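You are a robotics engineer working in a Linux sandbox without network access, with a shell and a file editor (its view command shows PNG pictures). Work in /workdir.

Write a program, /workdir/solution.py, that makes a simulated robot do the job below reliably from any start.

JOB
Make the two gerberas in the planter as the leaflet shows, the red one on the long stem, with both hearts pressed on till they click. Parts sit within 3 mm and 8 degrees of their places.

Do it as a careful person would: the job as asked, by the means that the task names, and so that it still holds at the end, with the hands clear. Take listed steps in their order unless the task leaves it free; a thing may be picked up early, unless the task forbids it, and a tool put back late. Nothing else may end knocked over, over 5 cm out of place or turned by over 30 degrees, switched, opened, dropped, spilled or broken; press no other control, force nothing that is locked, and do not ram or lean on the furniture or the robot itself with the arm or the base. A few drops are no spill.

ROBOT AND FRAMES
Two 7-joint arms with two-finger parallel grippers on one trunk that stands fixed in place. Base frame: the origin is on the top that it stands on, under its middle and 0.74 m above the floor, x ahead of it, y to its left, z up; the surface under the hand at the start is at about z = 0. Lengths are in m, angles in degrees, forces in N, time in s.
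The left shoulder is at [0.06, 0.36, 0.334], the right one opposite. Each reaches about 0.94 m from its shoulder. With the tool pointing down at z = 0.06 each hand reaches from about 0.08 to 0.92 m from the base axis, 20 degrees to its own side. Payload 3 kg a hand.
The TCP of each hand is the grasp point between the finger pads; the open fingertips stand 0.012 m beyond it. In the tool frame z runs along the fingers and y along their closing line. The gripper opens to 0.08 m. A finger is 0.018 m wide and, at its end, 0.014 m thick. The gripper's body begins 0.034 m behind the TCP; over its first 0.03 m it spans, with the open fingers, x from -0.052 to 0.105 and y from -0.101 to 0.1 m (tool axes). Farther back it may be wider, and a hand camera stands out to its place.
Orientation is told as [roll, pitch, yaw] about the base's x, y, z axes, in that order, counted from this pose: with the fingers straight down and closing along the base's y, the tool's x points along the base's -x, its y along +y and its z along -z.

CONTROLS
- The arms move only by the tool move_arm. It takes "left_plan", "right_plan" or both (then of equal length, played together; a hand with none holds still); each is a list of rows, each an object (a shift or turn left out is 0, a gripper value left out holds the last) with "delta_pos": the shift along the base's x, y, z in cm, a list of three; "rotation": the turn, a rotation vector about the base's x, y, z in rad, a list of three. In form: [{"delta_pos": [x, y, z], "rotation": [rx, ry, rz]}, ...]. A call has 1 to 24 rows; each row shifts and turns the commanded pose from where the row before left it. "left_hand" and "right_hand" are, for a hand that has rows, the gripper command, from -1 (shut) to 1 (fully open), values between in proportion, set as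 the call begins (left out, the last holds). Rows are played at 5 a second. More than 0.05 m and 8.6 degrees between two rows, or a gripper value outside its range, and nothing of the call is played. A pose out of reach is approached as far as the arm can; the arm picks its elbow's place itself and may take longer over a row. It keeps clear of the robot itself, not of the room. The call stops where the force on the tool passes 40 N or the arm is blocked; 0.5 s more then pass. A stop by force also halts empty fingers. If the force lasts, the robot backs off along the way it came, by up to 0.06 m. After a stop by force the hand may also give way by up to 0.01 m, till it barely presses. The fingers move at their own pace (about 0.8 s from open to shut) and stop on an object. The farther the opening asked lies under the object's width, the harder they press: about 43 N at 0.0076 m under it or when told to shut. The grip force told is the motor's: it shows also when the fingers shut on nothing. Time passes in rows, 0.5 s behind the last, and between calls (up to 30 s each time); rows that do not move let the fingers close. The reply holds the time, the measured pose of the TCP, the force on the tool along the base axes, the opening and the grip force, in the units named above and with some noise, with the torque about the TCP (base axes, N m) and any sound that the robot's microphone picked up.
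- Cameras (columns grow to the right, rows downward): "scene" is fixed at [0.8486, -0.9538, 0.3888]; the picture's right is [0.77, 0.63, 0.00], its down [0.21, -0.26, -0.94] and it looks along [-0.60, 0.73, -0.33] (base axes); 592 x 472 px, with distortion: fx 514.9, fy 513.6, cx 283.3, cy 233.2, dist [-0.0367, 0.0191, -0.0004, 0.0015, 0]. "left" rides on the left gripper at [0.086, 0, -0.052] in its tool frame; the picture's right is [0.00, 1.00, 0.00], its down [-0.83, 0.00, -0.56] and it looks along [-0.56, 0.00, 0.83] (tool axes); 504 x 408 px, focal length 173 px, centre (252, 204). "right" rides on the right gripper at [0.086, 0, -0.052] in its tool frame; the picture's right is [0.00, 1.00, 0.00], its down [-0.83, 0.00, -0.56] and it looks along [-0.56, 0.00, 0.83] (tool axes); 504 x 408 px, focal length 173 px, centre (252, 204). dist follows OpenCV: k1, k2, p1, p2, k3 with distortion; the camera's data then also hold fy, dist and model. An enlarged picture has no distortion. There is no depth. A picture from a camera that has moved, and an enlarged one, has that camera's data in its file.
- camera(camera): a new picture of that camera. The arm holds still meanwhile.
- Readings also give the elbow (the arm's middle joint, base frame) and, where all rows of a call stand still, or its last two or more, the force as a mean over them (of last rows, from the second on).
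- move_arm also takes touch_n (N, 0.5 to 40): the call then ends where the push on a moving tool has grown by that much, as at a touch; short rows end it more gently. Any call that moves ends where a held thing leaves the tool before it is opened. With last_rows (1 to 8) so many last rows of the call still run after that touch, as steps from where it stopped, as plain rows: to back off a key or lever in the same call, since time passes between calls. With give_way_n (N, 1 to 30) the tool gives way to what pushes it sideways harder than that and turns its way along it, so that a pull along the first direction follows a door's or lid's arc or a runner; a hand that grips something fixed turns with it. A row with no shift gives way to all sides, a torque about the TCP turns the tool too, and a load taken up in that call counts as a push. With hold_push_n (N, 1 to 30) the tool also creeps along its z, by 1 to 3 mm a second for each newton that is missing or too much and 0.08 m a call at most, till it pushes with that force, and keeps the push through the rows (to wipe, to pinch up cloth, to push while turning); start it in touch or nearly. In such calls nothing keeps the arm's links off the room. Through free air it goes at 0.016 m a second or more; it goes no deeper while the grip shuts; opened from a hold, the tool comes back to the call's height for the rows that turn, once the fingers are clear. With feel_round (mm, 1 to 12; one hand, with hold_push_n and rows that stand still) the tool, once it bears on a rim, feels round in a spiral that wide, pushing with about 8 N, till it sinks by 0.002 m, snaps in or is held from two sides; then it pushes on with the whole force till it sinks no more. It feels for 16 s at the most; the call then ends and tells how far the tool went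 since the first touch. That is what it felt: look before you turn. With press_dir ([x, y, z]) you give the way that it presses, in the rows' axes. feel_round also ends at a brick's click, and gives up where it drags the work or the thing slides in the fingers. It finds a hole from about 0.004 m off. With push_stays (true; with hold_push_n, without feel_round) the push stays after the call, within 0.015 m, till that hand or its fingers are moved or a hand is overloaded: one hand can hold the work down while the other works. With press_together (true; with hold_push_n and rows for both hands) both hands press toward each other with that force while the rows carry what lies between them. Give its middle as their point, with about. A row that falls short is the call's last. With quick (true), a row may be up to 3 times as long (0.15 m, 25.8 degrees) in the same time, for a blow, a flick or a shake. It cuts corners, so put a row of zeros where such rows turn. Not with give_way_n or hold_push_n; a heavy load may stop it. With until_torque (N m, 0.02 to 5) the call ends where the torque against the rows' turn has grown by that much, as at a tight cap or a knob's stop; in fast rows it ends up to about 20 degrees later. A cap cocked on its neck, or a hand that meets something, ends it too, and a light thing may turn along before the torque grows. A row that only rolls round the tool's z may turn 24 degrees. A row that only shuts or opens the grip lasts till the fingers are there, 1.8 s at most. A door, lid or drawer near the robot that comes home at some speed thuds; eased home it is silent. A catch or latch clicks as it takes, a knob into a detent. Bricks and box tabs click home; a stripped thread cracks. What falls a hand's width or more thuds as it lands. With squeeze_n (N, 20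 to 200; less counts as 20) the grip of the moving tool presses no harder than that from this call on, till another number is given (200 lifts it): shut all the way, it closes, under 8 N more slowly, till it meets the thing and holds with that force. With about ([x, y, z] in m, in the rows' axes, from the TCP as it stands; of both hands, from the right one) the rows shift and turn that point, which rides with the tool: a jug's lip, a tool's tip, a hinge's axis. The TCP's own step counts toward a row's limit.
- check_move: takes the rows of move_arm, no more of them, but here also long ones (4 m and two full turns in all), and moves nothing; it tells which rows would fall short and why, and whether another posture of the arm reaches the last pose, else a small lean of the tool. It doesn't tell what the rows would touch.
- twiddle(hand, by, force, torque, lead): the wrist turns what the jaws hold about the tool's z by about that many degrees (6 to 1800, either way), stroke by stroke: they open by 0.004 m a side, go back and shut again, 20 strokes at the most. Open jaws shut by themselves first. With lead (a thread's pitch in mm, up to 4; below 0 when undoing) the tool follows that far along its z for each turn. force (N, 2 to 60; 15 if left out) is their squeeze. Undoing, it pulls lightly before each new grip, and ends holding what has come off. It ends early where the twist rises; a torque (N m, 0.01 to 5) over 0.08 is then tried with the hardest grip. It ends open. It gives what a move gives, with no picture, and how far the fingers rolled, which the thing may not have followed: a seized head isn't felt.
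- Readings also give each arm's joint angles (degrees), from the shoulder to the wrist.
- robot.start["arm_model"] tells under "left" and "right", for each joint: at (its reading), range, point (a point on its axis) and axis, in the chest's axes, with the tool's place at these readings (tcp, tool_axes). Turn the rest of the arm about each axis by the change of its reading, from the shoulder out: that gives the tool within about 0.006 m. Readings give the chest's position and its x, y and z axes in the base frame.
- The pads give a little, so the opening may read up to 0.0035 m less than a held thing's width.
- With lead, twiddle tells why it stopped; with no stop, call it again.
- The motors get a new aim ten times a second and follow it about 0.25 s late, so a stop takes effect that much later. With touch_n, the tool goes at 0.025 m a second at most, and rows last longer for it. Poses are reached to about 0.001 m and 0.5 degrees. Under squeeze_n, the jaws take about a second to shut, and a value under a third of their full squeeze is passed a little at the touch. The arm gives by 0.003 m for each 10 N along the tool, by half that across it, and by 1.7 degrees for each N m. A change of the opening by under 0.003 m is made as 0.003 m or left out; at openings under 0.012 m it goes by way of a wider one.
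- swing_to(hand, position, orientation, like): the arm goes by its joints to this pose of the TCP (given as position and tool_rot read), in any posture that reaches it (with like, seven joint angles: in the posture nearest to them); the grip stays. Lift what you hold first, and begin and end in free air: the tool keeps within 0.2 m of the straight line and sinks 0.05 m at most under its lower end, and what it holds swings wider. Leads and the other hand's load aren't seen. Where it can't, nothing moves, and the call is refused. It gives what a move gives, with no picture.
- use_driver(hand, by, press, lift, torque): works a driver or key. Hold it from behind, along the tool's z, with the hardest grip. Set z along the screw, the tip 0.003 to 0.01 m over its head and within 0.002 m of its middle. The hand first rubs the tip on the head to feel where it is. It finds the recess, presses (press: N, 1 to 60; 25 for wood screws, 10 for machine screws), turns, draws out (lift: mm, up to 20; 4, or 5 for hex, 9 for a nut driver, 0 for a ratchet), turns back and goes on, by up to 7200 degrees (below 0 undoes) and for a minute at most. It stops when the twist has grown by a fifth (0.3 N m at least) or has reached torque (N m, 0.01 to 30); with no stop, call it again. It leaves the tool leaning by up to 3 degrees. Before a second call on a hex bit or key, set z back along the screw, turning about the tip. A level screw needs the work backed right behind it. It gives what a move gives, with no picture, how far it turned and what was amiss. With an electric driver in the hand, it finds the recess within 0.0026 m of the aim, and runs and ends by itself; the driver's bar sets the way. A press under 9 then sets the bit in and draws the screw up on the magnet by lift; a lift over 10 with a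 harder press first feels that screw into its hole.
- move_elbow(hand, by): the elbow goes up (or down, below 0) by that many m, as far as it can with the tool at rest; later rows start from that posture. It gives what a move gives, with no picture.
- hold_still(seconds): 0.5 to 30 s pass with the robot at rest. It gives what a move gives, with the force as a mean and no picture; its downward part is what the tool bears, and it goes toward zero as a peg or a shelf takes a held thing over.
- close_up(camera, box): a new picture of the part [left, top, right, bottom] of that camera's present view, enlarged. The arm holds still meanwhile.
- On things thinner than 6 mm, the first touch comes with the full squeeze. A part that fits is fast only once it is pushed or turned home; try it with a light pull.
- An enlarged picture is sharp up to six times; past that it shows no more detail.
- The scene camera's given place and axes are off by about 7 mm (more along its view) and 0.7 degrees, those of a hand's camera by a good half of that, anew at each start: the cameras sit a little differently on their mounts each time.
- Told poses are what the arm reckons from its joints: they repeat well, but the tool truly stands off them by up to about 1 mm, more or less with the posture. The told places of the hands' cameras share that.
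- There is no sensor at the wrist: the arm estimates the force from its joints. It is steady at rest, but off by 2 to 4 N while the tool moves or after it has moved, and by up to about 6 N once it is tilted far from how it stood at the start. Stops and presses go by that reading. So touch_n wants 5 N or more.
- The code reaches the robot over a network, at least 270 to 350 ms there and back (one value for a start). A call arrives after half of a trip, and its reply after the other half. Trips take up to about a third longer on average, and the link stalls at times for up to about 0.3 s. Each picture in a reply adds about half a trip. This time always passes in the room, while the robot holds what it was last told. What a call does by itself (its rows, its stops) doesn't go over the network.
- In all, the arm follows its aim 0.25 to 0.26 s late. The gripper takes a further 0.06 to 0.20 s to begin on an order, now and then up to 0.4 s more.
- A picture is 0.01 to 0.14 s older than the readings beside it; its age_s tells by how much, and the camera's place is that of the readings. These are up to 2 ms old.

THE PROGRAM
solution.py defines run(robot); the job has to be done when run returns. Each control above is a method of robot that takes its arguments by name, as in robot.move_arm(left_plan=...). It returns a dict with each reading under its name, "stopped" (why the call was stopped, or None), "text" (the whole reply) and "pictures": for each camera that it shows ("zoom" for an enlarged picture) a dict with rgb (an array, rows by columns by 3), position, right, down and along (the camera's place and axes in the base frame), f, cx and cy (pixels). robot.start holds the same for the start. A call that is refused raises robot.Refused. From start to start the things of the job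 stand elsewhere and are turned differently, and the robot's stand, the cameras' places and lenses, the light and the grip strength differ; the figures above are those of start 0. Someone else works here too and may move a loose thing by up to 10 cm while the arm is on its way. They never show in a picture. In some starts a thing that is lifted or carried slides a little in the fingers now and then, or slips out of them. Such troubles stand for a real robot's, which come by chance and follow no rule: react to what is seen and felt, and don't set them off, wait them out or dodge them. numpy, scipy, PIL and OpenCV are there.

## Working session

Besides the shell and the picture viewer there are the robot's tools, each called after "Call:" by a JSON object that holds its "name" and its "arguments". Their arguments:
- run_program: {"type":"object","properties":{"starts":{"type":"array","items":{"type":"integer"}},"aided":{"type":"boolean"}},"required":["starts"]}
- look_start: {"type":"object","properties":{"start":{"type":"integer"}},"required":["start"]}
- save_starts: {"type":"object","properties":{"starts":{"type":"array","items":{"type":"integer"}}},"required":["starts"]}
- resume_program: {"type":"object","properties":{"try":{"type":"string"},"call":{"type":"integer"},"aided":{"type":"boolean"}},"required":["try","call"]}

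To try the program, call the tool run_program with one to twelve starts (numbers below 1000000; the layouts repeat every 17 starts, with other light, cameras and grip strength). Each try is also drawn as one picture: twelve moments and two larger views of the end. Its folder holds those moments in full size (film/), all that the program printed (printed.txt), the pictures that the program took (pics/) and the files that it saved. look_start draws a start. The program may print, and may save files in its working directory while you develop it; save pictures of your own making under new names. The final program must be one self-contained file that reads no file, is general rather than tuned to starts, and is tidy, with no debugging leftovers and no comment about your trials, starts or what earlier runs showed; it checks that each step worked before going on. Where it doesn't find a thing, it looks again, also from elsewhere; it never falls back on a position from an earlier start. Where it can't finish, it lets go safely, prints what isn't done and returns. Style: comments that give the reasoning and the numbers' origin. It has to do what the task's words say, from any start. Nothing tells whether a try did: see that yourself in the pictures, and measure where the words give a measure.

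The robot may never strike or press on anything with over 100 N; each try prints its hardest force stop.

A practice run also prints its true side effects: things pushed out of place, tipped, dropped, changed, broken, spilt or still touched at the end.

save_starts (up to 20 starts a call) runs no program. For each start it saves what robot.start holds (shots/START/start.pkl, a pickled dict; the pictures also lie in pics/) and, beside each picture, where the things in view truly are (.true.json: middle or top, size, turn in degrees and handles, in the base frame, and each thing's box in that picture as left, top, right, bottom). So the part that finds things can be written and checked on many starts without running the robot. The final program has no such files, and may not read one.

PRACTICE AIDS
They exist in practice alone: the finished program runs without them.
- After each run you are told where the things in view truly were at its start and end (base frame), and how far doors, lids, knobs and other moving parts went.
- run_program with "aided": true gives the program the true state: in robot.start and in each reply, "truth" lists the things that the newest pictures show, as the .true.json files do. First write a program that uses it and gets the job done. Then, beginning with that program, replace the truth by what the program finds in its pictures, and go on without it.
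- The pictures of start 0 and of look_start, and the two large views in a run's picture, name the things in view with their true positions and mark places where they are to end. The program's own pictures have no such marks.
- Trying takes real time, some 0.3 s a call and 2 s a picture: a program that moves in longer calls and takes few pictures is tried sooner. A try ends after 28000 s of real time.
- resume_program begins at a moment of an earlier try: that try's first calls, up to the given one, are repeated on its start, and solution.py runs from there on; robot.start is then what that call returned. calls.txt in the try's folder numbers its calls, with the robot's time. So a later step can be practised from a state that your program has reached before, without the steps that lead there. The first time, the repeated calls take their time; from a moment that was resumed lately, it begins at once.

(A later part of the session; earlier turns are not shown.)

```bash
cd /workdir; cat dev_truth.py dev_log.py dev_run.py ed.py build.py lg.py dd.py; ls; ls runs | tail -20
```

```text
# ---- development only: the room from the true state
NAMES={'short green stem':SHORT_STEM,'long green stem':LONG_STEM,'green sepal ring':SEPAL,'large yellow petal ring':LARGE_YELLOW,'large red petal ring':LARGE_RED,'small yellow petal ring':SMALL_YELLOW,'small red petal ring':SMALL_RED,'brown flower heart':HEART}
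def room_from_truth(job,T,first=True):
    room=job.room
    for t in T:
        c=np.array(t['centre']); yaw=np.radians(t['yaw'])
        if t['name']=='leaflet':
            back=heading(yaw+np.pi/2); back*=np.sign(back@c)
            room.leaflet=(level(c)-back*0.0965,back,0.215)
        elif t['name']=='stick planter':
            if room.planter is None or apart(room.planter[0],c)>0.004:
                room.planter=(level(c)+UP*.052,yaw)
                s=[room.planter[0]+k*0.0595*heading(yaw) for k in(-1,1)]
                job.sockets=sorted(s,key=lambda p:p[1])
        elif t['name']=='stem block': room.block=(level(c)+UP*.03,yaw)
        elif t['name'] in NAMES:
            k=NAMES[t['name']]; p=level(c)+UP*k.height
            if t['foot_top_z'][0]>0.01 or t['tilt']>10: continue
            old=[o for o in job.loose(k) if apart(o.point,p)<0.12]
            if old and (not first or min(apart(o.point,p) for o in old)<.01): min(old,key=lambda o:apart(o.point,p)).point=p
            elif not any(h.held and h.held.kind is k and apart(h.tcp,p)<0.02 for h in job.hands): room.parts.append(Part(k,p))
    if first:
        m,b,_=room.leaflet; pts=[p.point for p in room.parts]+[m+k*.21*np.cross(UP,b) for k in(-1,1)]+[h.arm.shoulder for h in job.hands]
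        job.table=cv2.convexHull(np.array(pts,np.float32)[:,:2].copy())

# ---- development only: a log of the calls
import pickle,time
class Logged:
    def __init__(self,robot):
        self.robot=robot; self.start=robot.start; self.Refused=robot.Refused; self.n=0; self.pics=0; self.truth=robot.start.get('truth'); self.file=open('log.txt','w'); self.t0=time.time()
    def __getattr__(self,name):
        def call(**k):
            import sys
            who=[]; f=sys._getframe(2)
            while f and len(who)<3:
                if f.f_code.co_name not in('call','run','<lambda>','<module>','_run_code','_run_module_code','run_path','_run_module_as_main'): who.append(f.f_code.co_name)
                f=f.f_back
            try: r=getattr(self.robot,name)(**k)
            except self.Refused as e:
                print('REFUSED',name,e,k.get('hand'),np.round(k.get('position',0),3),np.round(k.get('like',0)),file=self.file,flush=True); raise
            self.n+=1
            if r.get('truth') is not None and r.get('pictures'): self.truth=r['truth']
            n=k.get('hand') or k.get('camera') or ('left' if 'left_plan' in k else 'right')
            line=f"{self.n} {time.time()-self.t0:.0f}s {name} {n} {'<'.join(who)}"
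            if name in('camera','close_up'): self.pics+=1; line+=f' #{self.pics}'
            if n+'_position' in r:
                line+=f" t={r['clock']} {r[n+'_position']} {r[n+'_tool_rot']} F{r[n+'_wrist_force']} w={r[n+'_width']} q={np.round(r[n+'_joint angles']).astype(int).tolist()}".replace(', ',',')
                if 'like' in k: line+=' dq=%.1f'%abs(np.array(k['like'])-r[n+'_joint angles']).max()
            extra={a:b for a,b in r.items() if a not in self.start and 'mean' not in a and a not in('truth','pictures','taken','every row is in reach') and 'allow a turn' not in a and 'times' not in a}
            print(line,r.get('stopped') or '',extra or '',file=self.file,flush=True)
            return r
        return call

import sys
def note(*a): print(*a,file=LOG[0].file,flush=True)
LOG=[]
_print=print
def print(*a,**k):
    _print(*a,**k)
    if 'file' not in k: _print('>>>',*a,file=LOG[0].file,flush=True)
_sight=Outline.sight
def sight(self,view,point,axis,reach):
    ray,m=_sight(self,view,point,axis,reach); d=point-view.eye; off=ray*(d@axis/(ray@axis))-d
    LOG[0].cases.append(dict(pic=LOG[0].pics,eye=view.eye,axes=view.axes,f=view.f,middle=view.middle,point=point,axis=axis,reach=reach,who=sys._getframe(1).f_code.co_name,match=m,outline=(self.arcs,self.sides,self.rough,self.leaning)))
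    note('   sight %.2f'%m,(off*1000).round(1)); return ray,m
Outline.sight=sight
def odd():
    for t in LOG[0].truth or []:
        if t['name'] in NAMES and t['tilt']>3: note('>>> odd',t['name'],t['centre'],'yaw',t['yaw'],'tilt',t['tilt'],t['foot_top_z'])
_read=Bench.read
def read(self,views):
    r=_read(self,views); note('READ',r,[(p.kind.name[:9],*p.point[:2].round(3).tolist()) for p in self.loose()],np.round(self.room.planter[0],3) if self.room.planter else None); odd(); return r
Bench.read=read
_pick=Job.pick
def pick(self,part,g): note('PICK',part.kind.name,part.point.round(3),g.hand.name,'worth %.3f'%g.worth,g[2:]); return _pick(self,part,g)
Job.pick=pick
_seen=Hand.seen
def seen(self,e,whole=True):
    try: p=_seen(self,e,whole); note('   seen',(p.point*1000).round(1),np.degrees(p.axis[:2]).round(1)); return p
    finally:
        for t in self.robot.truth or []:
            if NAMES.get(t['name']) is e.kind and np.linalg.norm(t['centre']-self.tcp)<.09: note('   true middle in tool',((t['centre']-self.tcp)@self.axes*1000).round(1),'tilt',t['tilt'])
Hand.seen=seen
def run(robot):
    LOG.append(Logged(robot)); LOG[0].cases=[]; job=Job(LOG[0])
    try: job.work()
    except Trouble as t: print('GAVE UP',t)
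    finally: pickle.dump(LOG[0].cases,open('cases.pkl','wb'))
    for h in job.hands: note(h.name,'mount',(h.mount[:3]*1000).round(1),np.degrees(h.mount[3:]).round(2))
def sub(f,a,b,n=1):
    s=open(f).read(); assert s.count(a)>=1,(f,a); assert n==0 or s.count(a)==1,(f,a,'many'); open(f,'w').write(s.replace(a,b))
def between(f,a,b,new):
    s=open(f).read(); i=s.index(a); j=s.index(b,i) if b else len(s); open(f,'w').write(s[:i]+new+s[j:])
A='src/a_kin.py'; B='src/b_plan.py'; C='src/c_fit.py'; H='src/d_hand.py'; F='src/e_find.py'; J='src/f_job.py'
import sys,glob
extra=sys.argv[1:]
src=''.join(open(f).read() for f in sorted(glob.glob('/workdir/src/*.py')))
open('/workdir/solution.py','w').write(src+''.join(open(f).read() for f in extra))
# lg.py RUN [first last] : compact log
import sys,re
L=open(sys.argv[1]+'/log.txt').read().split('\n'); a,b=(int(sys.argv[2]),int(sys.argv[3])) if len(sys.argv)>3 else (None,None); n=0
for l in L:
    m=re.match(r'(\d+) \d+s (.*)',l)
    if m: n=int(m[1]); l=f'{n} {m[2]}'
    l=re.sub(r'; the commanded pose.*','',l).replace('move_arm ','').replace('the force on the tool changed by as much as was asked','touch')
    if a is None:
        if l.startswith(('PICK','>>>','SLIDE','SHORT','REFUSED')) or 'heard' in l: print(n,l[:150] if 'heard' not in l else 'heard '+l.split('heard')[1][:30])
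    elif a<=n<=b and not ('check_move' in l and 'short' not in l) and 'look_closely' not in l:
        if len(sys.argv)<5: l=re.sub(r' q=\[.*?\]','',l)
        print(l[:420 if l.startswith('READ') else 200])
from lib import *
import glob,sys,time
K={k.name:k for s in STEPS for k in s}
def unpack(v): return View(dict(rgb=cv2.imdecode(v['jpg'],1),f=v['f'],cx=v['middle'][0]+.5,cy=v['middle'][1]+.5),v['eye'],v['axes'])
DATA=[];OVER=[]
for f in sorted(glob.glob('runs/*/drop.pkl')):
    d,o=pickle.load(open(f,'rb'))
    for x in o: x['data']=d; x['run']=f
    DATA+=[dict(x,run=f) for x in d if len(x['views'])==3]; OVER+=o
def mkroom(s):
    r=Room(); r.leaflet,r.planter,r.block=s['leaflet'],s['planter'],s['block']; r.parts=[Part(K[k],p,a) for k,p,a in s['parts']]; return r
def grid(ims,name,c=6,w=336,h=272):
    ims=[cv2.resize(i,(w,h),interpolation=cv2.INTER_AREA) for i in ims]
    while len(ims)%c: ims.append(ims[0]*0)
    cv2.imwrite(name,np.vstack([np.hstack(ims[i:i+c]) for i in range(0,len(ims),c)])[...,::-1])
if __name__=='__main__':
    ims=[]
    for i in range(int(sys.argv[1]),min(int(sys.argv[2]),len(DATA))):
        for v in DATA[i]['views'][:2]:
            im=unpack(v).rgb.copy(); cv2.putText(im,'%d t%d'%(i,DATA[i]['truth']['tilt']),(5,30),0,1,(0,0,255),2); ims.append(im)
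    grid(ims,'g1.png')
build.py
data.py
dd.py
dev_aided.py
dev_drop.py
dev_guard.py
dev_head.py
dev_log.py
dev_probe.py
dev_run.py
dev_slide.py
dev_slip.py
dev_t5.py
dev_truth.py
dev_x.py
dump.py
ed.py
f1.py
f2.py
f3.py
f4.py
g0.png
g1.png
g1.py
g2.png
g2.py
guardS.pkl
h1.py
lay.py
lg.py
lib.py
m1.png
m10.pkl
m2.png
mm.py
mock.py
mont.py
o1.txt
o2.txt
p1.py
p2.py
p3.py
p4.py
p5.py
p6.py
p7.py
pics
plot.py
pole.py
q1.py
q2.py
q3.py
q4.py
q5.py
q6.py
q7.py
q8.py
r1.py
r2.py
r3.py
rect.py
runs
s1.py
s2.py
s3.py
s4.py
shots
solution.py
src
src_bak1
start0
sv.py
t1.py
t2.py
t3.py
t4.py
t5.py
top.py
trk.py
truth.py
v1.py
013_start49
013_start50
014_start51
015_start51
016_start51
017_start51
018_start51
018_start52
019_start52
020_start53
020_start54
020_start56
020_start57
020_start64
020_start67
021_start51
022_start67
023_start6
024_start3
024_start9
```

View /workdir/start0/pics/000_scene.png

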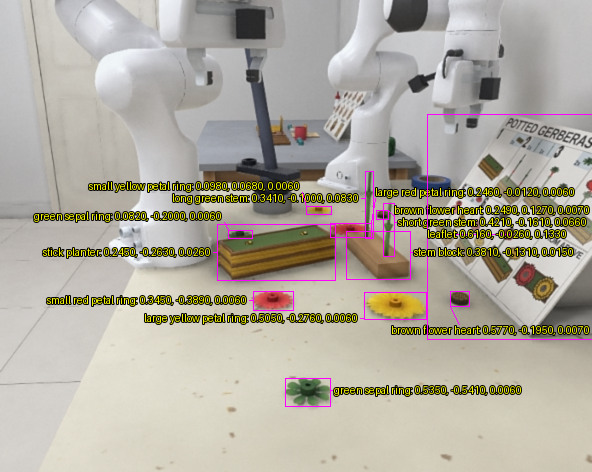

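```bash
cd /workdir; sed -n '/def seen(/,$p' src_bak1/d_hand.py; python3 lg.py runs/020_start54; cat lib.py mock.py
```

```text
    def seen(self, expected, whole=True):
        """A part between the fingers as the camera shows it, both in the tool's axes.
        It is taken to be as high as expected, but for a whole stem, which shows its own height and lean."""
        part = self.carried(expected)
        outline = outline_of(part.kind)
        views = [self.look_at([part.point, part.point - 0.06 * part.axis], 0.015) if part.kind in STEMS
                 else self.look_at(part.point, part.kind.width + 0.003)]
        ray, match = outline.sight(views[0], part.point, part.axis, 0.006)
        eye, axis = views[0].eye, part.axis
        point = eye + ray * ((part.point - eye) @ axis / (ray @ axis))
        if match < 0.3:
            raise Lost(f"the {part.kind.name} is not between the fingers as it should be")
        if whole and part.kind in STEMS:
            views.append(self.look_at(part.foot(), 0.03))
            point, axis, _ = stem_outline(part.kind).polish(views, point, axis, 0.0003 * np.eye(3), 0.003 * across(axis))
        return Part(part.kind, (point - self.tcp) @ self.axes, axis @ self.axes)
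22 REFUSED swing_to it found no way there; nothing moved left [ 0.479 -0.109  0.556] [ 47.  19.   1.  59.   0. 102. -95.]
23 >>> the left arm would meet the robot itself
40 PICK short stem [ 0.416 -0.122  0.131] left worth 0.019 (0, 0, True)
40 REFUSED swing_to it found no way there; nothing moved left [ 0.503 -0.06   0.547] [ 42.  13.   1.  70.   0.  97. -81.]
82 SLIDE [-0.03  0.03 -0.03] [ 0.   0.1 -0. ]
84 SHORT short stem 0.2
87 PICK long stem [ 0.342 -0.055  0.166] left worth 0.020 (0, 0, True)
111 SLIDE [-0.04  0.03  0.02] [ 0.1  0.1 -0. ]
114 SHORT long stem -1.3
117 PICK sepal ring [ 0.015 -0.188  0.011] left worth 0.020 (0, 0, True)
134 SLIDE [ 0.09 -0.02 -0.  ] [-0.  0.  0.]
136 SHORT sepal ring 0.2
139 PICK sepal ring [ 0.462 -0.507  0.011] right worth 0.019 (0, 0, True)
139 REFUSED swing_to it found no way there; nothing moved left [ 0.365 -0.126  0.519] [ 56.   4.   2.  86.  -1.  90. -39.]
142 REFUSED swing_to it found no way there; nothing moved right [0.164 0.104 0.628] [ 76.  -8.   2.  84.   0. 104.  56.]
143 >>> the right arm would meet the robot itself
143 PICK sepal ring [ 0.462 -0.507  0.011] right worth 0.020 (0, 0, True)
184 SLIDE [ 0.1  0.  -0. ] [ 0. -0.  0.]
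186 SHORT sepal ring 1.4
189 PICK large yellow ring [ 0.542 -0.17   0.011] left worth 0.019 (0, 0, True)
216 SLIDE [ 0.05  0.04 -0.  ] [0. 0. 0.]
218 SHORT large yellow ring -0.0
221 PICK large red ring [0.314 0.161 0.011] left worth 0.020 (0, 0, True)
241 SLIDE [ 0.5  -0.03 -0.  ] [0. 0. 0.]
243 SHORT large red ring 2.1
246 PICK small yellow ring [0.08  0.118 0.011] right worth 0.018 (-0.18, 0, False)
269 PICK small yellow ring [0.174 0.052 0.011] left worth 0.019 (0, 0, True)
299 SLIDE [0.06 0.05 0.  ] [-0.  0.  0.]
302 SHORT small yellow ring -0.0
305 PICK small red ring [ 0.472 -0.285  0.011] left worth 0.020 (0, 0, True)
328 SLIDE [ 0.03 -0.03 -0.  ] [ 0. -0.  0.]
330 SHORT small red ring 0.5
333 PICK heart [ 0.396 -0.272  0.014] left worth 0.020 (0, 0, True)
355 SLIDE [-0.45  0.45  0.  ] [ 0.  0. -0.]
358 SHORT heart 1.7
361 heard ': 'snap'}
365 PICK heart [ 0.46  -0.012  0.014] left worth 0.010 (0, 0, True)
385 SLIDE [-0.23 -1.62  0.01] [-0. -0. -0.]
390 SHORT heart 3.1
393 heard ': 'snap'}
import glob,pickle
exec(''.join(open(f).read() for f in sorted(glob.glob('/workdir/src/*.py'))))
import pickle,time,sys,copy
for f in 'src/a_kin.py src/b_plan.py src/c_fit.py src/d_hand.py src/e_find.py src/f_job.py dev_truth.py'.split(): exec(compile(open(f).read(),f,'exec'))
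from truth import truth
class Mock:
    class Refused(Exception): pass
    def __init__(s,n):
        s.start=pickle.load(open(f'shots/{n}/start.pkl','rb')); s.A={k:Arm(k,s.start) for k in('left','right')}
        s.q={k:np.radians(s.start[k+'_joint angles'])*s.A[k].sign for k in s.A}; s.w={k:.08 for k in s.A}; s.n=0; s.swings=0
    def reply(s):
        s.n+=1; r={'stopped':None,'text':''}
        for k,a in s.A.items():
            p,R=a.frames(s.q[k])[6]; r[k+'_position']=p.tolist(); r[k+'_tool_rot']=Rotation.from_matrix(R@TOOL_DOWN).as_euler('xyz',degrees=True).tolist()
            r[k+'_joint angles']=np.degrees(s.q[k]*a.sign).tolist(); r[k+'_width']=s.w[k]
        return r
    def swing_to(s,hand,position,orientation,like): s.swings+=1; s.q[hand]=np.radians(like)*s.A[hand].sign; return s.reply()
    def check_move(s,**k): return {'stopped':None}
    def move_arm(s,touch_n=None,**k):
        for n,a in s.A.items():
            if n+'_hand' in k: s.w[n]=(k[n+'_hand']+1)*.04
            if n+'_plan' in k:
                p,R=a.frames(s.q[n])[6]
                for row in k[n+'_plan']:
                    p=p+np.array(row.get('delta_pos',[0,0,0]))/100; R=Rotation.from_rotvec(row.get('rotation',[0,0,0])).as_matrix()@R
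                if k[n+'_plan']!=[{}]:
                    s.q[n]=track(a,s.q[n],p,R)
        return s.reply()
def jac(arm,q):
    F=arm.frames(q); p=F[6][0]; J=np.zeros((6,7))
    for k,(o,r) in enumerate(F):
        ax=r[:,1] if k%2 else r[:,2]
        if k==6: o=p
        J[:3,k]=np.cross(ax,p-o); J[3:,k]=ax
    return J
def track(arm,q,p1,a1,W=np.ones(7)):
    p0,a0=arm.frames(q)[6]; rv=Rotation.from_matrix(a1@a0.T).as_rotvec(); n=int(np.linalg.norm(p1-p0)/.01+np.linalg.norm(rv)/.05)+2
    for t in np.r_[np.linspace(0,1,n)[1:],1,1]:
        p,a=arm.frames(q)[6]; e=np.r_[p0+t*(p1-p0)-p,Rotation.from_matrix(Rotation.from_rotvec(t*rv).as_matrix()@a0@a.T).as_rotvec()]
        q=q+W*(np.linalg.pinv(jac(arm,q)*W)@e)
    return q
rows=[]
```

```bash
cd /workdir; python3 lg.py runs/020_start54 150 215
```

```text
150 close_up right look_at<calibrate<pick #66  
   sight 0.75 [-8.7  4.1  0. ]
151 swing_to right swing<follow<travel t=227.8 [0.462,-0.5072,0.2405] [0.2,0.1,23.1] F[0.3,0.4,-1.0] w=0.08 dq=1.2  
152 swing_to right swing<follow<travel t=230.5 [0.462,-0.5073,0.2408] [0.2,-0.1,-40.1] F[1.8,-1.0,-0.4] w=0.08 dq=1.3  
153 close_up right look_at<calibrate<pick #67  
   sight 0.78 [-2.8  4.5  0. ]
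154 right go<calibrate<pick t=233.0 [0.4621,-0.4288,0.1614] [0.1,-0.1,-40.1] F[1.8,-1.2,-0.5] w=0.08  
155 close_up right look_at<calibrate<pick #68  
   sight 0.76 [-3.   2.5  0. ]
156 right go<calibrate<pick t=235.2 [0.4629,-0.5066,0.0808] [0.2,0.0,-40.0] F[1.2,1.0,-0.2] w=0.08  
157 close_up right look_at<calibrate<pick #69  
   sight 0.60 [-1.3  4.   0. ]
158 right go<calibrate<pick t=237.3 [0.5155,-0.5521,0.0813] [0.1,0.1,-40.0] F[-0.4,0.7,-1.6] w=0.08  
159 close_up right look_at<calibrate<pick #70  
   sight 0.60 [-3.9  5.4  0. ]
160 right go<calibrate<pick t=240.2 [0.4547,-0.578,0.1607] [0.1,0.0,-40.0] F[0.9,-0.4,-1.2] w=0.08  
161 close_up right look_at<calibrate<pick #71  
   sight 0.64 [-2.5  5.6  0. ]
162 right grip<pick<pick t=243.2 [0.4531,-0.5782,0.1612] [0.2,-0.1,-40.0] F[2.3,0.1,-2.0] w=0.0331  
163 swing_to right swing<follow<travel t=244.8 [0.4624,-0.5069,0.1171] [-0.2,0.2,-30.1] F[0.3,-0.7,-1.3] w=0.0331 dq=2.8  
165 close_up right look_at<measure<pick #72  
   sight 0.78 [-5.6  2.4  0. ]
167 right go<measure<pick t=250.6 [0.5147,-0.5373,0.0562] [-0.1,0.2,-30.1] F[-0.6,0.8,-1.0] w=0.0331  
168 close_up right look_at<measure<pick #73  
   sight 0.83 [-0.4  0.1  0. ]
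169 right go<pick<pick t=254.8 [0.4561,-0.5052,0.0474] [-0.1,0.1,-30.1] F[2.6,-0.2,-1.2] w=0.0331  
170 right go<pick<pick t=256.8 [0.456,-0.5038,0.017] [-0.1,-0.3,-30.1] F[1.5,1.0,0.8] w=0.0331  
171 right go<settle<pick t=257.8 [0.4555,-0.5047,0.0171] [-0.1,-0.3,-30.1] F[1.6,0.8,-0.6] w=0.0331  
172 close_up right look_at<seen<seen #74  
   sight 0.89 [-0.9  0.2 -0. ]
   seen [0.6 0.2 5.6] [-0.3 -0.1]
   true middle in tool [-0.   0.9 11.1] tilt 0
173 right grip<pick<pick t=259.8 [0.4555,-0.5046,0.0172] [-0.1,-0.3,-30.1] F[1.5,0.9,-0.2] w=0.0175  
174 close_up right look_at<seen<seen #75  
   sight 0.80 [-1.4 -0.2  0. ]
   seen [ 0.8 -0.9  5.6] [-0.3 -0.1]
   true middle in tool [-0.6 -0.1 11.2] tilt 0
175 right go<pick<pick t=262.1 [0.4551,-0.5048,0.1176] [-0.1,-0.2,-30.1] F[1.1,0.4,-2.3] w=0.0175  
176 swing_to right swing<follow<travel t=264.1 [0.4213,-0.25,0.2524] [4.5,-0.7,-4.7] F[0.7,-0.7,-0.9] w=0.0175 dq=0.4  
177 swing_to right swing<follow<travel t=266.1 [0.2373,-0.1102,0.292] [0.1,-0.2,20.2] F[2.2,0.9,-2.0] w=0.0175 dq=0.8  
179 close_up right look_at<measure<place #76  
   sight 0.82 [-0.   0.3  0. ]
181 right go<measure<place t=272.1 [0.2957,-0.0885,0.223] [0.1,-0.2,20.1] F[0.3,-0.1,-1.1] w=0.0175  
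182 close_up right look_at<measure<place #77  
   sight 0.88 [0.3 0.  0. ]
183 right go<place<advance t=274.1 [0.2381,-0.1098,0.2165] [0.1,-0.3,20.2] F[3.0,-1.0,-1.4] w=0.0175  
184 close_up right look_at<seen<seen #78  
   sight 0.75 [-0.9 -0.6 -0. ]
   seen [ 0.9 -0.9  5.6] [-0.3 -0.1]
   true middle in tool [ 0.2 -0.2 11.5] tilt 0
SLIDE [ 0.1  0.  -0. ] [ 0. -0.  0.]
185 right go<settle<lower t=275.8 [0.2385,-0.1094,0.2051] [0.1,-0.2,20.1] F[0.3,-0.1,-0.2] w=0.0175  
186 right push<lower<place t=281.3 [0.2391,-0.1088,0.1623] [0.1,-0.2,20.1] F[0.2,-0.1,1.4] w=0.0175 stopped in row 23 (right hand): touch
SHORT sepal ring 1.4
187 right go<place<advance t=282.3 [0.2384,-0.1097,0.1624] [0.1,-0.2,20.1] F[0.3,0.6,-0.1] w=0.0175  
188 right grip<place<advance t=283.6 [0.2381,-0.1105,0.1622] [-0.2,-0.6,20.2] F[1.7,0.2,-0.6] w=0.0314  
189 right go<rise<place t=285.1 [0.2377,-0.1102,0.2526] [-0.2,-0.7,20.1] F[1.3,0.0,-2.1] w=0.0314  
PICK large yellow ring [ 0.542 -0.17   0.011] left worth 0.019 (0, 0, True)
190 left grip<pick<pick t=287.0 [0.333,0.1309,0.7669] [0.0,0.1,-40.1] F[-0.3,0.6,-1.0] w=0.0336  
191 swing_to right swing<follow<rest t=289.3 [0.2752,-0.0311,0.4659] [7.9,1.2,31.7] F[0.4,-0.2,-2.2] w=0.0314 dq=1.2  
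192 swing_to right swing<follow<rest t=291.3 [0.3675,-0.1235,0.6555] [6.2,-0.5,27.7] F[1.6,0.6,-1.8] w=0.0314 dq=0.5  
193 swing_to right swing<follow<rest t=293.4 [0.411,-0.2985,0.7676] [0.1,0.1,10.1] F[0.1,2.3,-0.8] w=0.0314 dq=4.7  
194 swing_to left swing<follow<travel t=296.2 [0.5279,-0.0842,0.4929] [-0.4,0.2,-9.8] F[-0.1,0.0,1.9] w=0.0336 dq=4.3  
195 swing_to left swing<follow<travel t=299.0 [0.542,-0.17,0.1166] [0.2,-0.1,19.7] F[-0.2,1.2,2.0] w=0.0336 dq=0.7  
197 close_up left look_at<measure<pick #79  
   sight 0.84 [-0.  -3.5  0. ]
199 left go<measure<pick t=304.8 [0.5991,-0.1491,0.0573] [0.1,-0.1,20.1] F[-0.9,0.9,1.1] w=0.0336  
200 close_up left look_at<measure<pick #80  
   sight 0.88 [ 0.5 -0.2  0. ]
201 left go<pick<pick t=308.8 [0.5421,-0.173,0.0467] [0.1,-0.1,20.1] F[0.1,1.1,0.5] w=0.0336  
202 left go<pick<pick t=310.8 [0.5427,-0.1741,0.0165] [0.1,-0.1,20.1] F[-0.2,0.8,3.4] w=0.0336  
203 close_up left look_at<seen<seen #81  
   sight 0.95 [ 0.5 -0.1  0. ]
   seen [-0.3  0.4  5.9] [-0.1  0.1]
   true middle in tool [ 0.6  0.3 10.5] tilt 0
204 left grip<pick<pick t=312.8 [0.5427,-0.1741,0.0168] [-0.2,0.3,20.1] F[-0.2,0.4,2.9] w=0.0177  
205 close_up left look_at<seen<seen #82  
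   sight 0.87 [-0.3 -0.5  0. ]
   seen [ 0.6 -0.3  5.9] [-0.1  0.1]
   true middle in tool [ 1.8 -0.2 10.8] tilt 0
206 left go<pick<pick t=315.0 [0.5421,-0.173,0.116] [-0.2,0.3,20.1] F[1.8,1.6,1.2] w=0.0177  
207 swing_to right swing<follow<rest t=317.1 [0.3323,-0.1305,0.7674] [-0.1,0.2,39.9] F[1.3,-0.9,-1.1] w=0.0314 dq=1.6  
208 swing_to left swing<follow<travel t=320.0 [0.362,-0.2362,0.1957] [-0.4,-0.2,-67.3] F[-0.9,0.2,0.6] w=0.0177 dq=1.7  
209 swing_to left swing<follow<travel t=322.7 [0.1821,-0.2294,0.2584] [-0.1,0.2,-154.7] F[0.1,0.7,2.3] w=0.0177 dq=4.1  
211 close_up left look_at<measure<place #83  
   sight 0.74 [-0.4 -0.2  0. ]
213 left go<measure<place t=328.2 [0.1472,-0.246,0.1876] [0.0,-0.1,-155.2] F[-0.1,1.0,1.9] w=0.0177  
214 close_up left look_at<measure<place #84  
   sight 0.74 [-0.3 -0.2  0. ]
215 left go<place<advance t=330.0 [0.2009,-0.2204,0.1825] [0.1,-0.1,-154.7] F[-1.6,0.0,1.3] w=0.0177  
```

```bash
cd /workdir; python3 lg.py runs/024_start3 | tail -32 | cut -c1-200; python3 lg.py runs/024_start3 1 999 q | tail -42 | cut -c1-230
```

```text
139 heard ': 'thud', 'stops so far': '1,
166 heard ': 'thud', 'stops so far': '1,
191 heard ': 'thud', 'stops so far': '1,
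222 heard ': 'thud', 'stops so far': '1,
262 heard ': 'thud', 'stops so far': '1,
223 camera right  #62  
224 camera scene  #63  
225 swing_to right swing<follow<travel t=408.4 [0.398,-0.0359,0.1381] [-0.1,0.2,54.8] F[-0.7,-0.5,1.1] w=0.0601 q=[40,7,4,144,-1,30,-10] dq=4.2  {'stops so far': '1, the hardest at 40 N'}
227 close_up right look_at #64  
228 right go t=411.2 [0.2638,-0.0899,0.1283] [-0.2,-0.1,54.8] F[0.4,0.6,1.1] w=0.0601 q=[49,-10,5,167,1,22,-3]  {'stops so far': '1, the hardest at 40 N'}
229 close_up right look_at #65  
230 right go t=413.8 [0.3956,-0.181,0.1277] [0.2,0.2,55.0] F[-1.5,-0.4,0.9] w=0.0601 q=[37,-3,-9,160,-1,24,-26]  {'stops so far': '1, the hardest at 40 N'}
231 close_up right look_at #66  
232 swing_to left swing<follow<overview t=416.4 [0.3331,0.1306,0.7681] [-0.1,0.0,-40.1] F[-0.4,-1.9,1.7] w=0.0605 q=[40,-8,0,57,0,132,0] dq=0.4  {'stops so far': '1, the hardest at 40 N'}
233 swing_to right swing<follow<overview t=417.9 [0.3955,-0.1812,0.1874] [0.1,0.1,54.9] F[0.8,0.4,0.4] w=0.0601 q=[28,-14,0,159,0,35,-27] dq=0.3  {'stops so far': '1, the hardest at 40 N'}
234 swing_to right swing<follow<overview t=420.4 [0.4716,-0.0801,0.49] [0.1,-0.3,47.5] F[0.3,0.8,0.3] w=0.0601 q=[32,-12,2,108,0,83,-14] dq=1.5  {'stops so far': '1, the hardest at 40 N'}
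235 swing_to right swing<follow<overview t=423.0 [0.3322,-0.1302,0.7674] [-0.1,-0.1,40.2] F[-1.5,0.7,0.7] w=0.0601 q=[32,-9,6,57,1,131,-1] dq=7.6  {'stops so far': '1, the hardest at 40 N'}
251 left grip t=438.4 [0.3328,0.1302,0.7671] [0.1,0.0,-40.1] F[0.1,-1.7,2.1] w=0.0202 q=[41,-9,0,57,0,131,0]  {'stops so far': '1, the hardest at 40 N'}
252 swing_to left swing<follow<travel t=440.6 [0.4246,-0.0065,0.5563] [-0.1,0.0,-60.6] F[1.2,-0.8,1.3] w=0.0202 q=[42,-6,3,92,0,94,-16] dq=3.0  {'stops so far': '1, the hardest at 40 N'}
253 swing_to left swing<follow<travel t=442.7 [0.3943,-0.0385,0.3] [0.2,0.0,-80.9] F[0.9,-0.5,2.3] w=0.0202 q=[44,-3,6,127,0,56,-31] dq=6.3  {'stops so far': '1, the hardest at 40 N'}
254 swing_to left swing<follow<travel t=444.3 [0.4109,-0.123,0.2133] [0.0,0.2,-85.2] F[0.3,-0.9,2.1] w=0.0202 q=[54,16,0,115,0,48,-31] dq=0.3  {'stops so far': '1, the hardest at 40 N'}
256 camera left  #82  
257 left go t=446.8 [0.411,-0.1225,0.1123] [-0.1,-0.3,-84.6] F[0.4,-2.2,1.8] w=0.0202 q=[55,26,-1,117,2,36,-32]  {'stops so far': '1, the hardest at 40 N'}
258 left grip t=448.3 [0.4109,-0.1223,0.1124] [-0.1,-0.3,-84.6] F[0.5,-2.5,1.6] w=0.005 q=[55,26,-1,117,1,36,-32]  {'stops so far': '1, the hardest at 40 N'}
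259 left go t=450.0 [0.4111,-0.1225,0.2131] [-0.1,-0.3,-84.6] F[0.3,-1.0,0.1] w=0.0047 q=[55,16,-1,116,1,48,-31]  {'stops so far': '1, the hardest at 40 N'}
260 swing_to left swing<follow<travel t=452.1 [0.125,-0.1324,0.3002] [-0.2,4.2,-115.2] F[1.6,-0.1,2.1] w=0.0047 q=[57,-5,26,128,0,60,-33] dq=0.3  {'stops so far': '1, the hardest at 40 N'}
262 left  t=454.1 [0.2436,-0.1526,0.3] [-0.4,4.2,-115.2] F[-0.7,-3.7,1.4] w=0.0601 q=[51,3,21,119,-4,61,-42]  {'heard': 'thud', 'stops so far': '1, the hardest at 40 N'}
263 camera left  #83  
264 camera scene  #84  
265 swing_to left swing<follow<travel t=459.8 [0.131,-0.1738,0.138] [-0.1,0.2,-150.0] F[0.0,-0.4,1.7] w=0.0601 q=[82,16,1,130,-1,35,-67] dq=0.9  {'stops so far': '1, the hardest at 40 N'}
267 close_up left look_at #85  
268 left go t=462.6 [0.275,-0.183,0.128] [-0.2,0.0,-149.9] F[1.0,-0.5,2.1] w=0.0601 q=[71,23,-3,120,2,37,-83]  {'stops so far': '1, the hardest at 40 N'}
269 close_up left look_at #86  
270 left go t=465.2 [0.1954,-0.0435,0.1282] [0.1,0.1,-149.9] F[0.5,-1.2,0.6] w=0.0601 q=[72,3,0,152,0,26,-78]  {'stops so far': '1, the hardest at 40 N'}
271 close_up left look_at #87  
272 left grip t=467.5 [0.1953,-0.0438,0.1279] [-0.1,0.2,-149.9] F[1.1,-1.2,0.3] w=0.0202 q=[72,3,0,152,0,26,-78]  {'stops so far': '1, the hardest at 40 N'}
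273 swing_to left swing<follow<travel t=469.4 [0.3381,-0.054,0.2482] [0.0,-0.2,-135.1] F[-1.2,-1.5,0.8] w=0.0202 q=[62,-2,-6,134,0,48,-79] dq=6.4  {'stops so far': '1, the hardest at 40 N'}
275 camera left  #88  
276 left go t=471.9 [0.3366,-0.0544,0.148] [0.0,-0.1,-135.2] F[1.2,-1.2,2.6] w=0.0202 q=[57,9,0,138,0,33,-79]  {'stops so far': '1, the hardest at 40 N'}
277 left grip t=473.4 [0.3366,-0.0545,0.1479] [0.0,-0.1,-135.1] F[1.2,-1.2,2.5] w=0.0 q=[57,9,0,138,0,33,-79]  {'stops so far': '1, the hardest at 40 N'}
278 left grip t=475.0 [0.3365,-0.0545,0.1478] [0.0,-0.1,-135.1] F[1.2,-1.1,2.4] w=0.0598 q=[57,9,0,138,0,33,-79]  {'stops so far': '1, the hardest at 40 N'}
279 left go t=476.7 [0.3379,-0.0542,0.2483] [0.0,-0.1,-135.1] F[1.1,-0.8,0.1] w=0.0598 q=[56,-2,0,134,0,48,-79]  {'stops so far': '1, the hardest at 40 N'}
280 swing_to left swing<follow<overview t=478.0 [0.395,-0.0378,0.3006] [0.0,-0.1,-128.9] F[0.0,-0.5,0.4] w=0.0598 q=[52,-3,-2,127,0,56,-79] dq=2.2  {'stops so far': '1, the hardest at 40 N'}
281 swing_to left swing<follow<overview t=480.1 [0.4256,-0.0053,0.5573] [0.0,-0.2,-84.4] F[-1.6,-0.6,1.0] w=0.0598 q=[47,-6,-2,92,0,94,-39] dq=0.6  {'stops so far': '1, the hardest at 40 N'}
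282 swing_to left swing<follow<overview t=482.3 [0.3327,0.1306,0.7672] [-0.2,-0.1,-40.1] F[0.6,0.5,2.2] w=0.0598 q=[41,-9,-1,57,0,131,0] dq=0.9  {'stops so far': '1, the hardest at 40 N'}
283 swing_to right swing<follow<overview t=483.6 [0.3326,-0.1303,0.767] [-0.1,0.0,40.3] F[-1.2,0.2,0.2] w=0.0601 q=[32,-9,6,57,1,131,-1] dq=7.6  {'stops so far': '1, the hardest at 40 N'}
```

```bash
cd /workdir; cat runs/024_start3/printed.txt | head -30; grep -n -i "fall short\|REFUSED\|>>>" runs/024_start9/log.txt | cut -c1-420 | head -20; cat runs/024_start9/printed.txt | head; cat dev_drop.py
```

```text
0 small yellow ring part z0.20 went 0.160 [ 0.332 -0.224  0.006] tilt 180 [0.0, 0.011]
1 heart part z0.12 went 0.033 [ 0.31  -0.097  0.007] tilt 0 [0.0, 0.015]
2 heart trouble the left hand did not get there: stopped in row 4 (left hand): the for
3 small red ring planter z0.18 went 0.033 [ 0.211 -0.161  0.056] tilt 2 [0.049, 0.063]
4 sepal ring block z0.24 went 0.087 [0.446 0.027 0.009] tilt 155 [-0.011, 0.029]
5 large yellow ring table z0.26 went 0.054 [ 0.093 -0.002  0.006] tilt 0 [0.0, 0.011]
5 large yellow ring trouble the right hand did not get there: out of reach
no free way for the left arm
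no free way for the left arm
no free way for the left arm
no free way for the left arm
no free way for the left arm
no free way for the left arm
6 sepal ring trouble the left hand has no room there
7 large red ring block z0.24 went 0.048 [ 0.335 -0.115  0.013] tilt 13 [-0.002, 0.028]
9 short stem planter z0.30 went 0.036 [ 0.209 -0.117  0.057] tilt 86 [0.042, 0.071]
missed long stem
0 heart part z0.14 went 0.032 [ 0.399 -0.322  0.009] tilt 8 [-0.001, 0.019]
1 large red ring part z0.25 went 0.051 [ 0.365 -0.137  0.04 ] tilt 165 [0.019, 0.062]
2 small yellow ring table z0.19 went 0.056 [ 0.502 -0.336  0.006] tilt 3 [-0.002, 0.014]
3 small red ring trouble the right hand did not get there: stopped in row 4 (right hand): the f
the left arm's swing was stopped: stopped (left hand): the held thing left the tool; the commanded pose is now the measured one
4 sepal ring trouble the sepal ring has slipped out of the fingers
5 heart planter z0.25 went 0.042 [ 0.37  -0.232  0.007] tilt 0 [0.0, 0.015]
6 sepal ring block z0.22 went 0.036 [ 0.417 -0.056  0.006] tilt 180 [0.0, 0.011]
7 large yellow ring table z0.23 went 0.181 [ 0.49  -0.106  0.009] tilt 7 [-0.003, 0.022]
8 heart block z0.13 went 0.258 [ 0.361 -0.305  0.007] tilt 180 [0.0, 0.015]

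def note(*a): print(*a,file=LOG[0].file,flush=True)
LOG=[]
def run(robot):
    L=Logged(robot); LOG.append(L); job=Job(L); job.survey(); room=job.room; data=[]; over=[]
    rng=np.random.default_rng(int(abs(room.planter[0][0])*1e6))
    pack=lambda v:dict(jpg=cv2.imencode('.png',v.rgb)[1],eye=v.eye,axes=v.axes,f=v.f,middle=v.middle)
    def state(): return dict(leaflet=room.leaflet,planter=room.planter,block=room.block,parts=[(p.kind.name,p.point,p.axis) for p in room.parts])
    def stations(p,lift):
        return lambda axes:[p+axes@(np.array(o)-CAMERA)+lift*UP for o in((-.02,0,-.17),(.1,.08,-.16),(.1,-.08,-.16))]
    def overview():
        views=[]; places=GRID[::10,::10].reshape(-1,3); places=places[work_area(room,places)&(places[:,0]>0)&(abs(places[:,1])<.65)]; T={}
        for hand in job.hands: job.withdraw(hand)
        for hand in job.hands:
            goals=[held_high(-np.sign(hand.arm.shoulder[1])*(.7+more)) for more in(0,.2,-.2,.5,-.5)]
            if job.follow(hand,[q for q in goals if gaps(room,hand,q,other_q=hand.other.q)>AMPLE]): job.resting.add(hand)
        for hand in job.hands:
            views.append(pack(hand.look_closely(places)))
        over.append(dict(views=views,state=state(),n=len(data)))
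    todo=[p for p in job.loose() if p.kind not in STEMS]; stems=[p for p in job.loose() if p.kind in STEMS]; rng.shuffle(todo)
    todo+=stems
    for n in range(20):
        if not todo: break
        part=todo.pop(0); kind=part.kind; hand=None
        try:
            g=job.choose(room,part)
            if g.worth<0.006 or g.shift: continue
            hand=g.hand; hand.shunned=[]; route=pick_route(part,g.pitch)
            hand.grip(route.scene['opening']); axes=job.approach(hand,route)
            for t in L.camera(camera=hand.name)['truth']:
                if NAMES.get(t['name']) is kind and apart(np.array(t['centre']),part.point)<.01: part.point[:2]=t['centre'][:2]
            first,_,near,grip=route.places(axes)
            hand.go(grip,axes); hand.grip(0); room.parts.remove(part)
            if not hand.holds(kind): print('missed',kind.name); hand.grip(.06); hand.go(first); continue
            hand.held=as_gripped(kind,g.pitch); hand.go(first); hand.check_held()
            for _ in range(30):
                mode=rng.choice(['table','planter','block','part'],p=[.3,.35,.15,.2] if kind not in STEMS else [.6,.25,.1,.05])
                if mode=='table': at=level(room.planter[0])+rng.uniform(-.25,.25,3)*[1,1,0]
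                elif mode=='planter': at=level(room.planter[0])+turn(2,room.planter[1])@(rng.uniform(-1,1,3)*[.12,.06,0])
                elif mode=='block': at=level(room.block[0])+turn(2,room.block[1])@(rng.uniform(-1,1,3)*[.09,.05,0])
                else: at=level(rng.choice(job.loose()).point)+rng.uniform(-.03,.03,3)*[1,1,0]
                if cv2.pointPolygonTest(job.table,tuple(at[:2]),True)<.05: continue
                z=rng.uniform(.1,.26)+(kind.height-.05)*(kind in STEMS); pitch=g.pitch+rng.uniform(-.1,.3); v=.03*heading(rng.uniform(0,7))
                r=Route(tool_axes(YAWS,pitch),lambda a:[at+z*UP-2*v,at+z*UP+2*v],None,dict(load=hand.load()))
                if ease(room,hand,r)>.015: break
            job.approach(hand,r); hand.call('move_arm',**hand.rows(4*v,step=rng.choice([.02,.03,.04])),**{hand.name+'_hand':.5}); hand.held=None
            robot.hold_still(seconds=1.5)
            tt=[t for t in L.camera(camera=hand.name)['truth']+L.camera(camera='scene')['truth'] if NAMES.get(t['name']) is kind and not any(apart(np.array(t['centre']),p.point)<.008 for p in job.loose(kind))]
            if not tt: print(n,kind.name,mode,'gone'); continue
            t=min(tt,key=lambda t:apart(np.array(t['centre']),at)); c=np.array(t['centre'])
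            print(n,kind.name,mode,'z%.2f'%z,'went %.3f'%apart(c,at),c,'tilt',t['tilt'],t['foot_top_z'])
            d=dict(kind=kind.name,truth=t,at=at,z=z,mode=mode,state=state(),views=[]); data.append(d)
            aim=level(c)+rng.normal(0,.006,3)*[1,1,0]+.02*UP; d['aim']=aim
            options=[(ease(room,h,Route(tool_axes(YAWS),stations(aim,l),None,dict(opening=.05)))-.05*l+.003*(h is hand),h,l) for h in job.hands for l in ((0,.08) if rng.random()<.7 else (.08,))]
            _,h,l=max(options,key=lambda o:o[0]); r=Route(tool_axes(YAWS),stations(aim,l),None,dict(opening=.05)); axes=job.approach(h,r)
            for k,pl in enumerate(r.places(axes)):
                if k: h.go(pl)
                d['views'].append(pack(h.look_at(aim,.11 if kind in STEMS else .07)))
            d['all']=L.truth
            new=Part(kind,c+kind.height/2*UP)
            if t['tilt']<3 and t['foot_top_z'][0]<.002 and kind not in STEMS: room.parts.append(new); todo.insert(max(len(todo)-2,0),new)
        except Trouble as e:
            print(n,kind.name,'trouble',str(e)[:70])
            if hand: hand.held=None; hand.grip(.06); hand.go(level(hand.tcp)+max(hand.tcp[2],.25)*UP)
        if n==7: overview()
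        pickle.dump((data,over),open('drop.pkl','wb'))
    overview(); pickle.dump((data,over),open('drop.pkl','wb'))
```

```bash
cd /workdir; grep -n "fall short\|REFUSED" runs/024_start3/log.txt | cut -c1-520 | head; python3 lg.py runs/024_start3 166 188 q | cut -c1-170; ls runs/024_start3 runs/024_start3/film
```

```text
166 right  t=282.8 [0.3567,-0.0865,0.2404] [0.1,15.5,-40.1] F[0.5,0.8,0.6] w=0.0605 q=[-86,28,122,150,-11,49,88]  {'heard': 'thud', 'stops so far': '1, the hardest at 40 
167 camera right  #52  
168 camera scene  #53  
169 swing_to right swing<follow<travel t=289.9 [0.4102,-0.1083,0.1867] [11.9,15.6,42.7] F[-1.3,0.4,0.5] w=0.0605 q=[-48,15,81,137,-6,58,-3] dq=1.5  {'stops so far': '1, t
170 swing_to right swing<follow<travel t=293.0 [0.4927,-0.1297,0.2588] [14.6,-0.1,121.7] F[-1.1,1.9,0.0] w=0.0605 q=[-9,4,38,124,-3,68,-91] dq=2.7  {'stops so far': '1, t
171 swing_to right swing<follow<travel t=296.2 [0.5306,-0.1398,0.4501] [0.0,0.1,-155.0] F[0.2,0.4,0.3] w=0.0605 q=[25,-8,0,110,0,78,-180] dq=0.3  {'stops so far': '1, the
172 swing_to right swing<follow<travel t=298.2 [0.3786,-0.0403,0.2179] [0.0,0.0,-135.0] F[-1.7,-0.7,-0.2] w=0.0605 q=[42,-6,3,145,1,42,-180] dq=3.2  {'stops so far': '1, 
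174 close_up right look_at #54  
175 right go t=301.0 [0.5214,-0.0115,0.2077] [-0.2,-0.2,-135.0] F[0.0,0.2,-0.1] w=0.0605 q=[40,14,-3,120,1,46,-189]  {'stops so far': '1, the hardest at 40 N'}
176 close_up right look_at #55  
177 right go t=303.6 [0.4072,0.1013,0.2084] [0.1,-0.1,-135.1] F[-0.3,0.5,1.4] w=0.0605 q=[49,14,4,120,-2,46,-171]  {'stops so far': '1, the hardest at 40 N'}
178 close_up right look_at #56  
179 right grip t=305.9 [0.4075,0.1011,0.2086] [0.0,-0.1,-135.0] F[-0.4,0.4,1.5] w=0.0331 q=[49,14,4,120,-1,46,-171]  {'stops so far': '1, the hardest at 40 N'}
180 swing_to right swing<follow<travel t=308.1 [0.5395,-0.1745,0.1765] [-0.2,-0.2,-175.1] F[0.0,1.6,0.7] w=0.0331 q=[22,8,-1,134,0,38,-164] dq=0.6  {'stops so far': '1, t
181 swing_to right swing<follow<travel t=309.4 [0.5391,-0.1739,0.1165] [0.0,-0.2,-174.9] F[-1.3,-0.1,0.4] w=0.0331 q=[21,16,0,135,0,30,-164] dq=0.3  {'stops so far': '1, 
183 camera right  #57  
184 right go t=311.9 [0.5413,-0.1734,0.017] [0.0,0.1,-174.9] F[-0.8,0.3,2.9] w=0.0331 q=[20,31,1,132,-1,18,-163]  {'stops so far': '1, the hardest at 40 N'}
185 right grip t=313.2 [0.5411,-0.1735,0.0171] [0.0,0.2,-174.9] F[-0.9,0.3,2.9] w=0.018 q=[20,30,1,132,-1,18,-163]  {'stops so far': '1, the hardest at 40 N'}
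186 right go t=314.9 [0.5407,-0.1733,0.1159] [0.0,0.1,-175.0] F[0.7,0.2,-1.9] w=0.018 q=[19,16,2,134,-2,30,-163]  {'stops so far': '1, the hardest at 40 N'}
187 swing_to right swing<follow<travel t=316.4 [0.5407,-0.1728,0.1762] [0.0,0.2,-175.0] F[-1.7,1.1,-0.1] w=0.018 q=[18,8,3,134,-1,38,-163] dq=4.0  {'stops so far': '1, th
188 swing_to right swing<follow<travel t=318.6 [0.3288,-0.0143,0.2311] [0.8,-1.5,-155.4] F[-0.8,-0.8,0.6] w=0.018 q=[53,-9,-1,145,0,46,-152] dq=1.6  {'stops so far': '1, 
runs/024_start3:
calls.txt
drop.pkl
film
film.png
log.txt
pics
printed.txt
solution.py

runs/024_start3/film:
00_0s.png
01_27s.png
02_62s.png
03_87s.png
04_118s.png
05_142s.png
06_188s.png
07_233s.png
08_283s.png
09_326s.png
10_425s.png
11_492s.png
```

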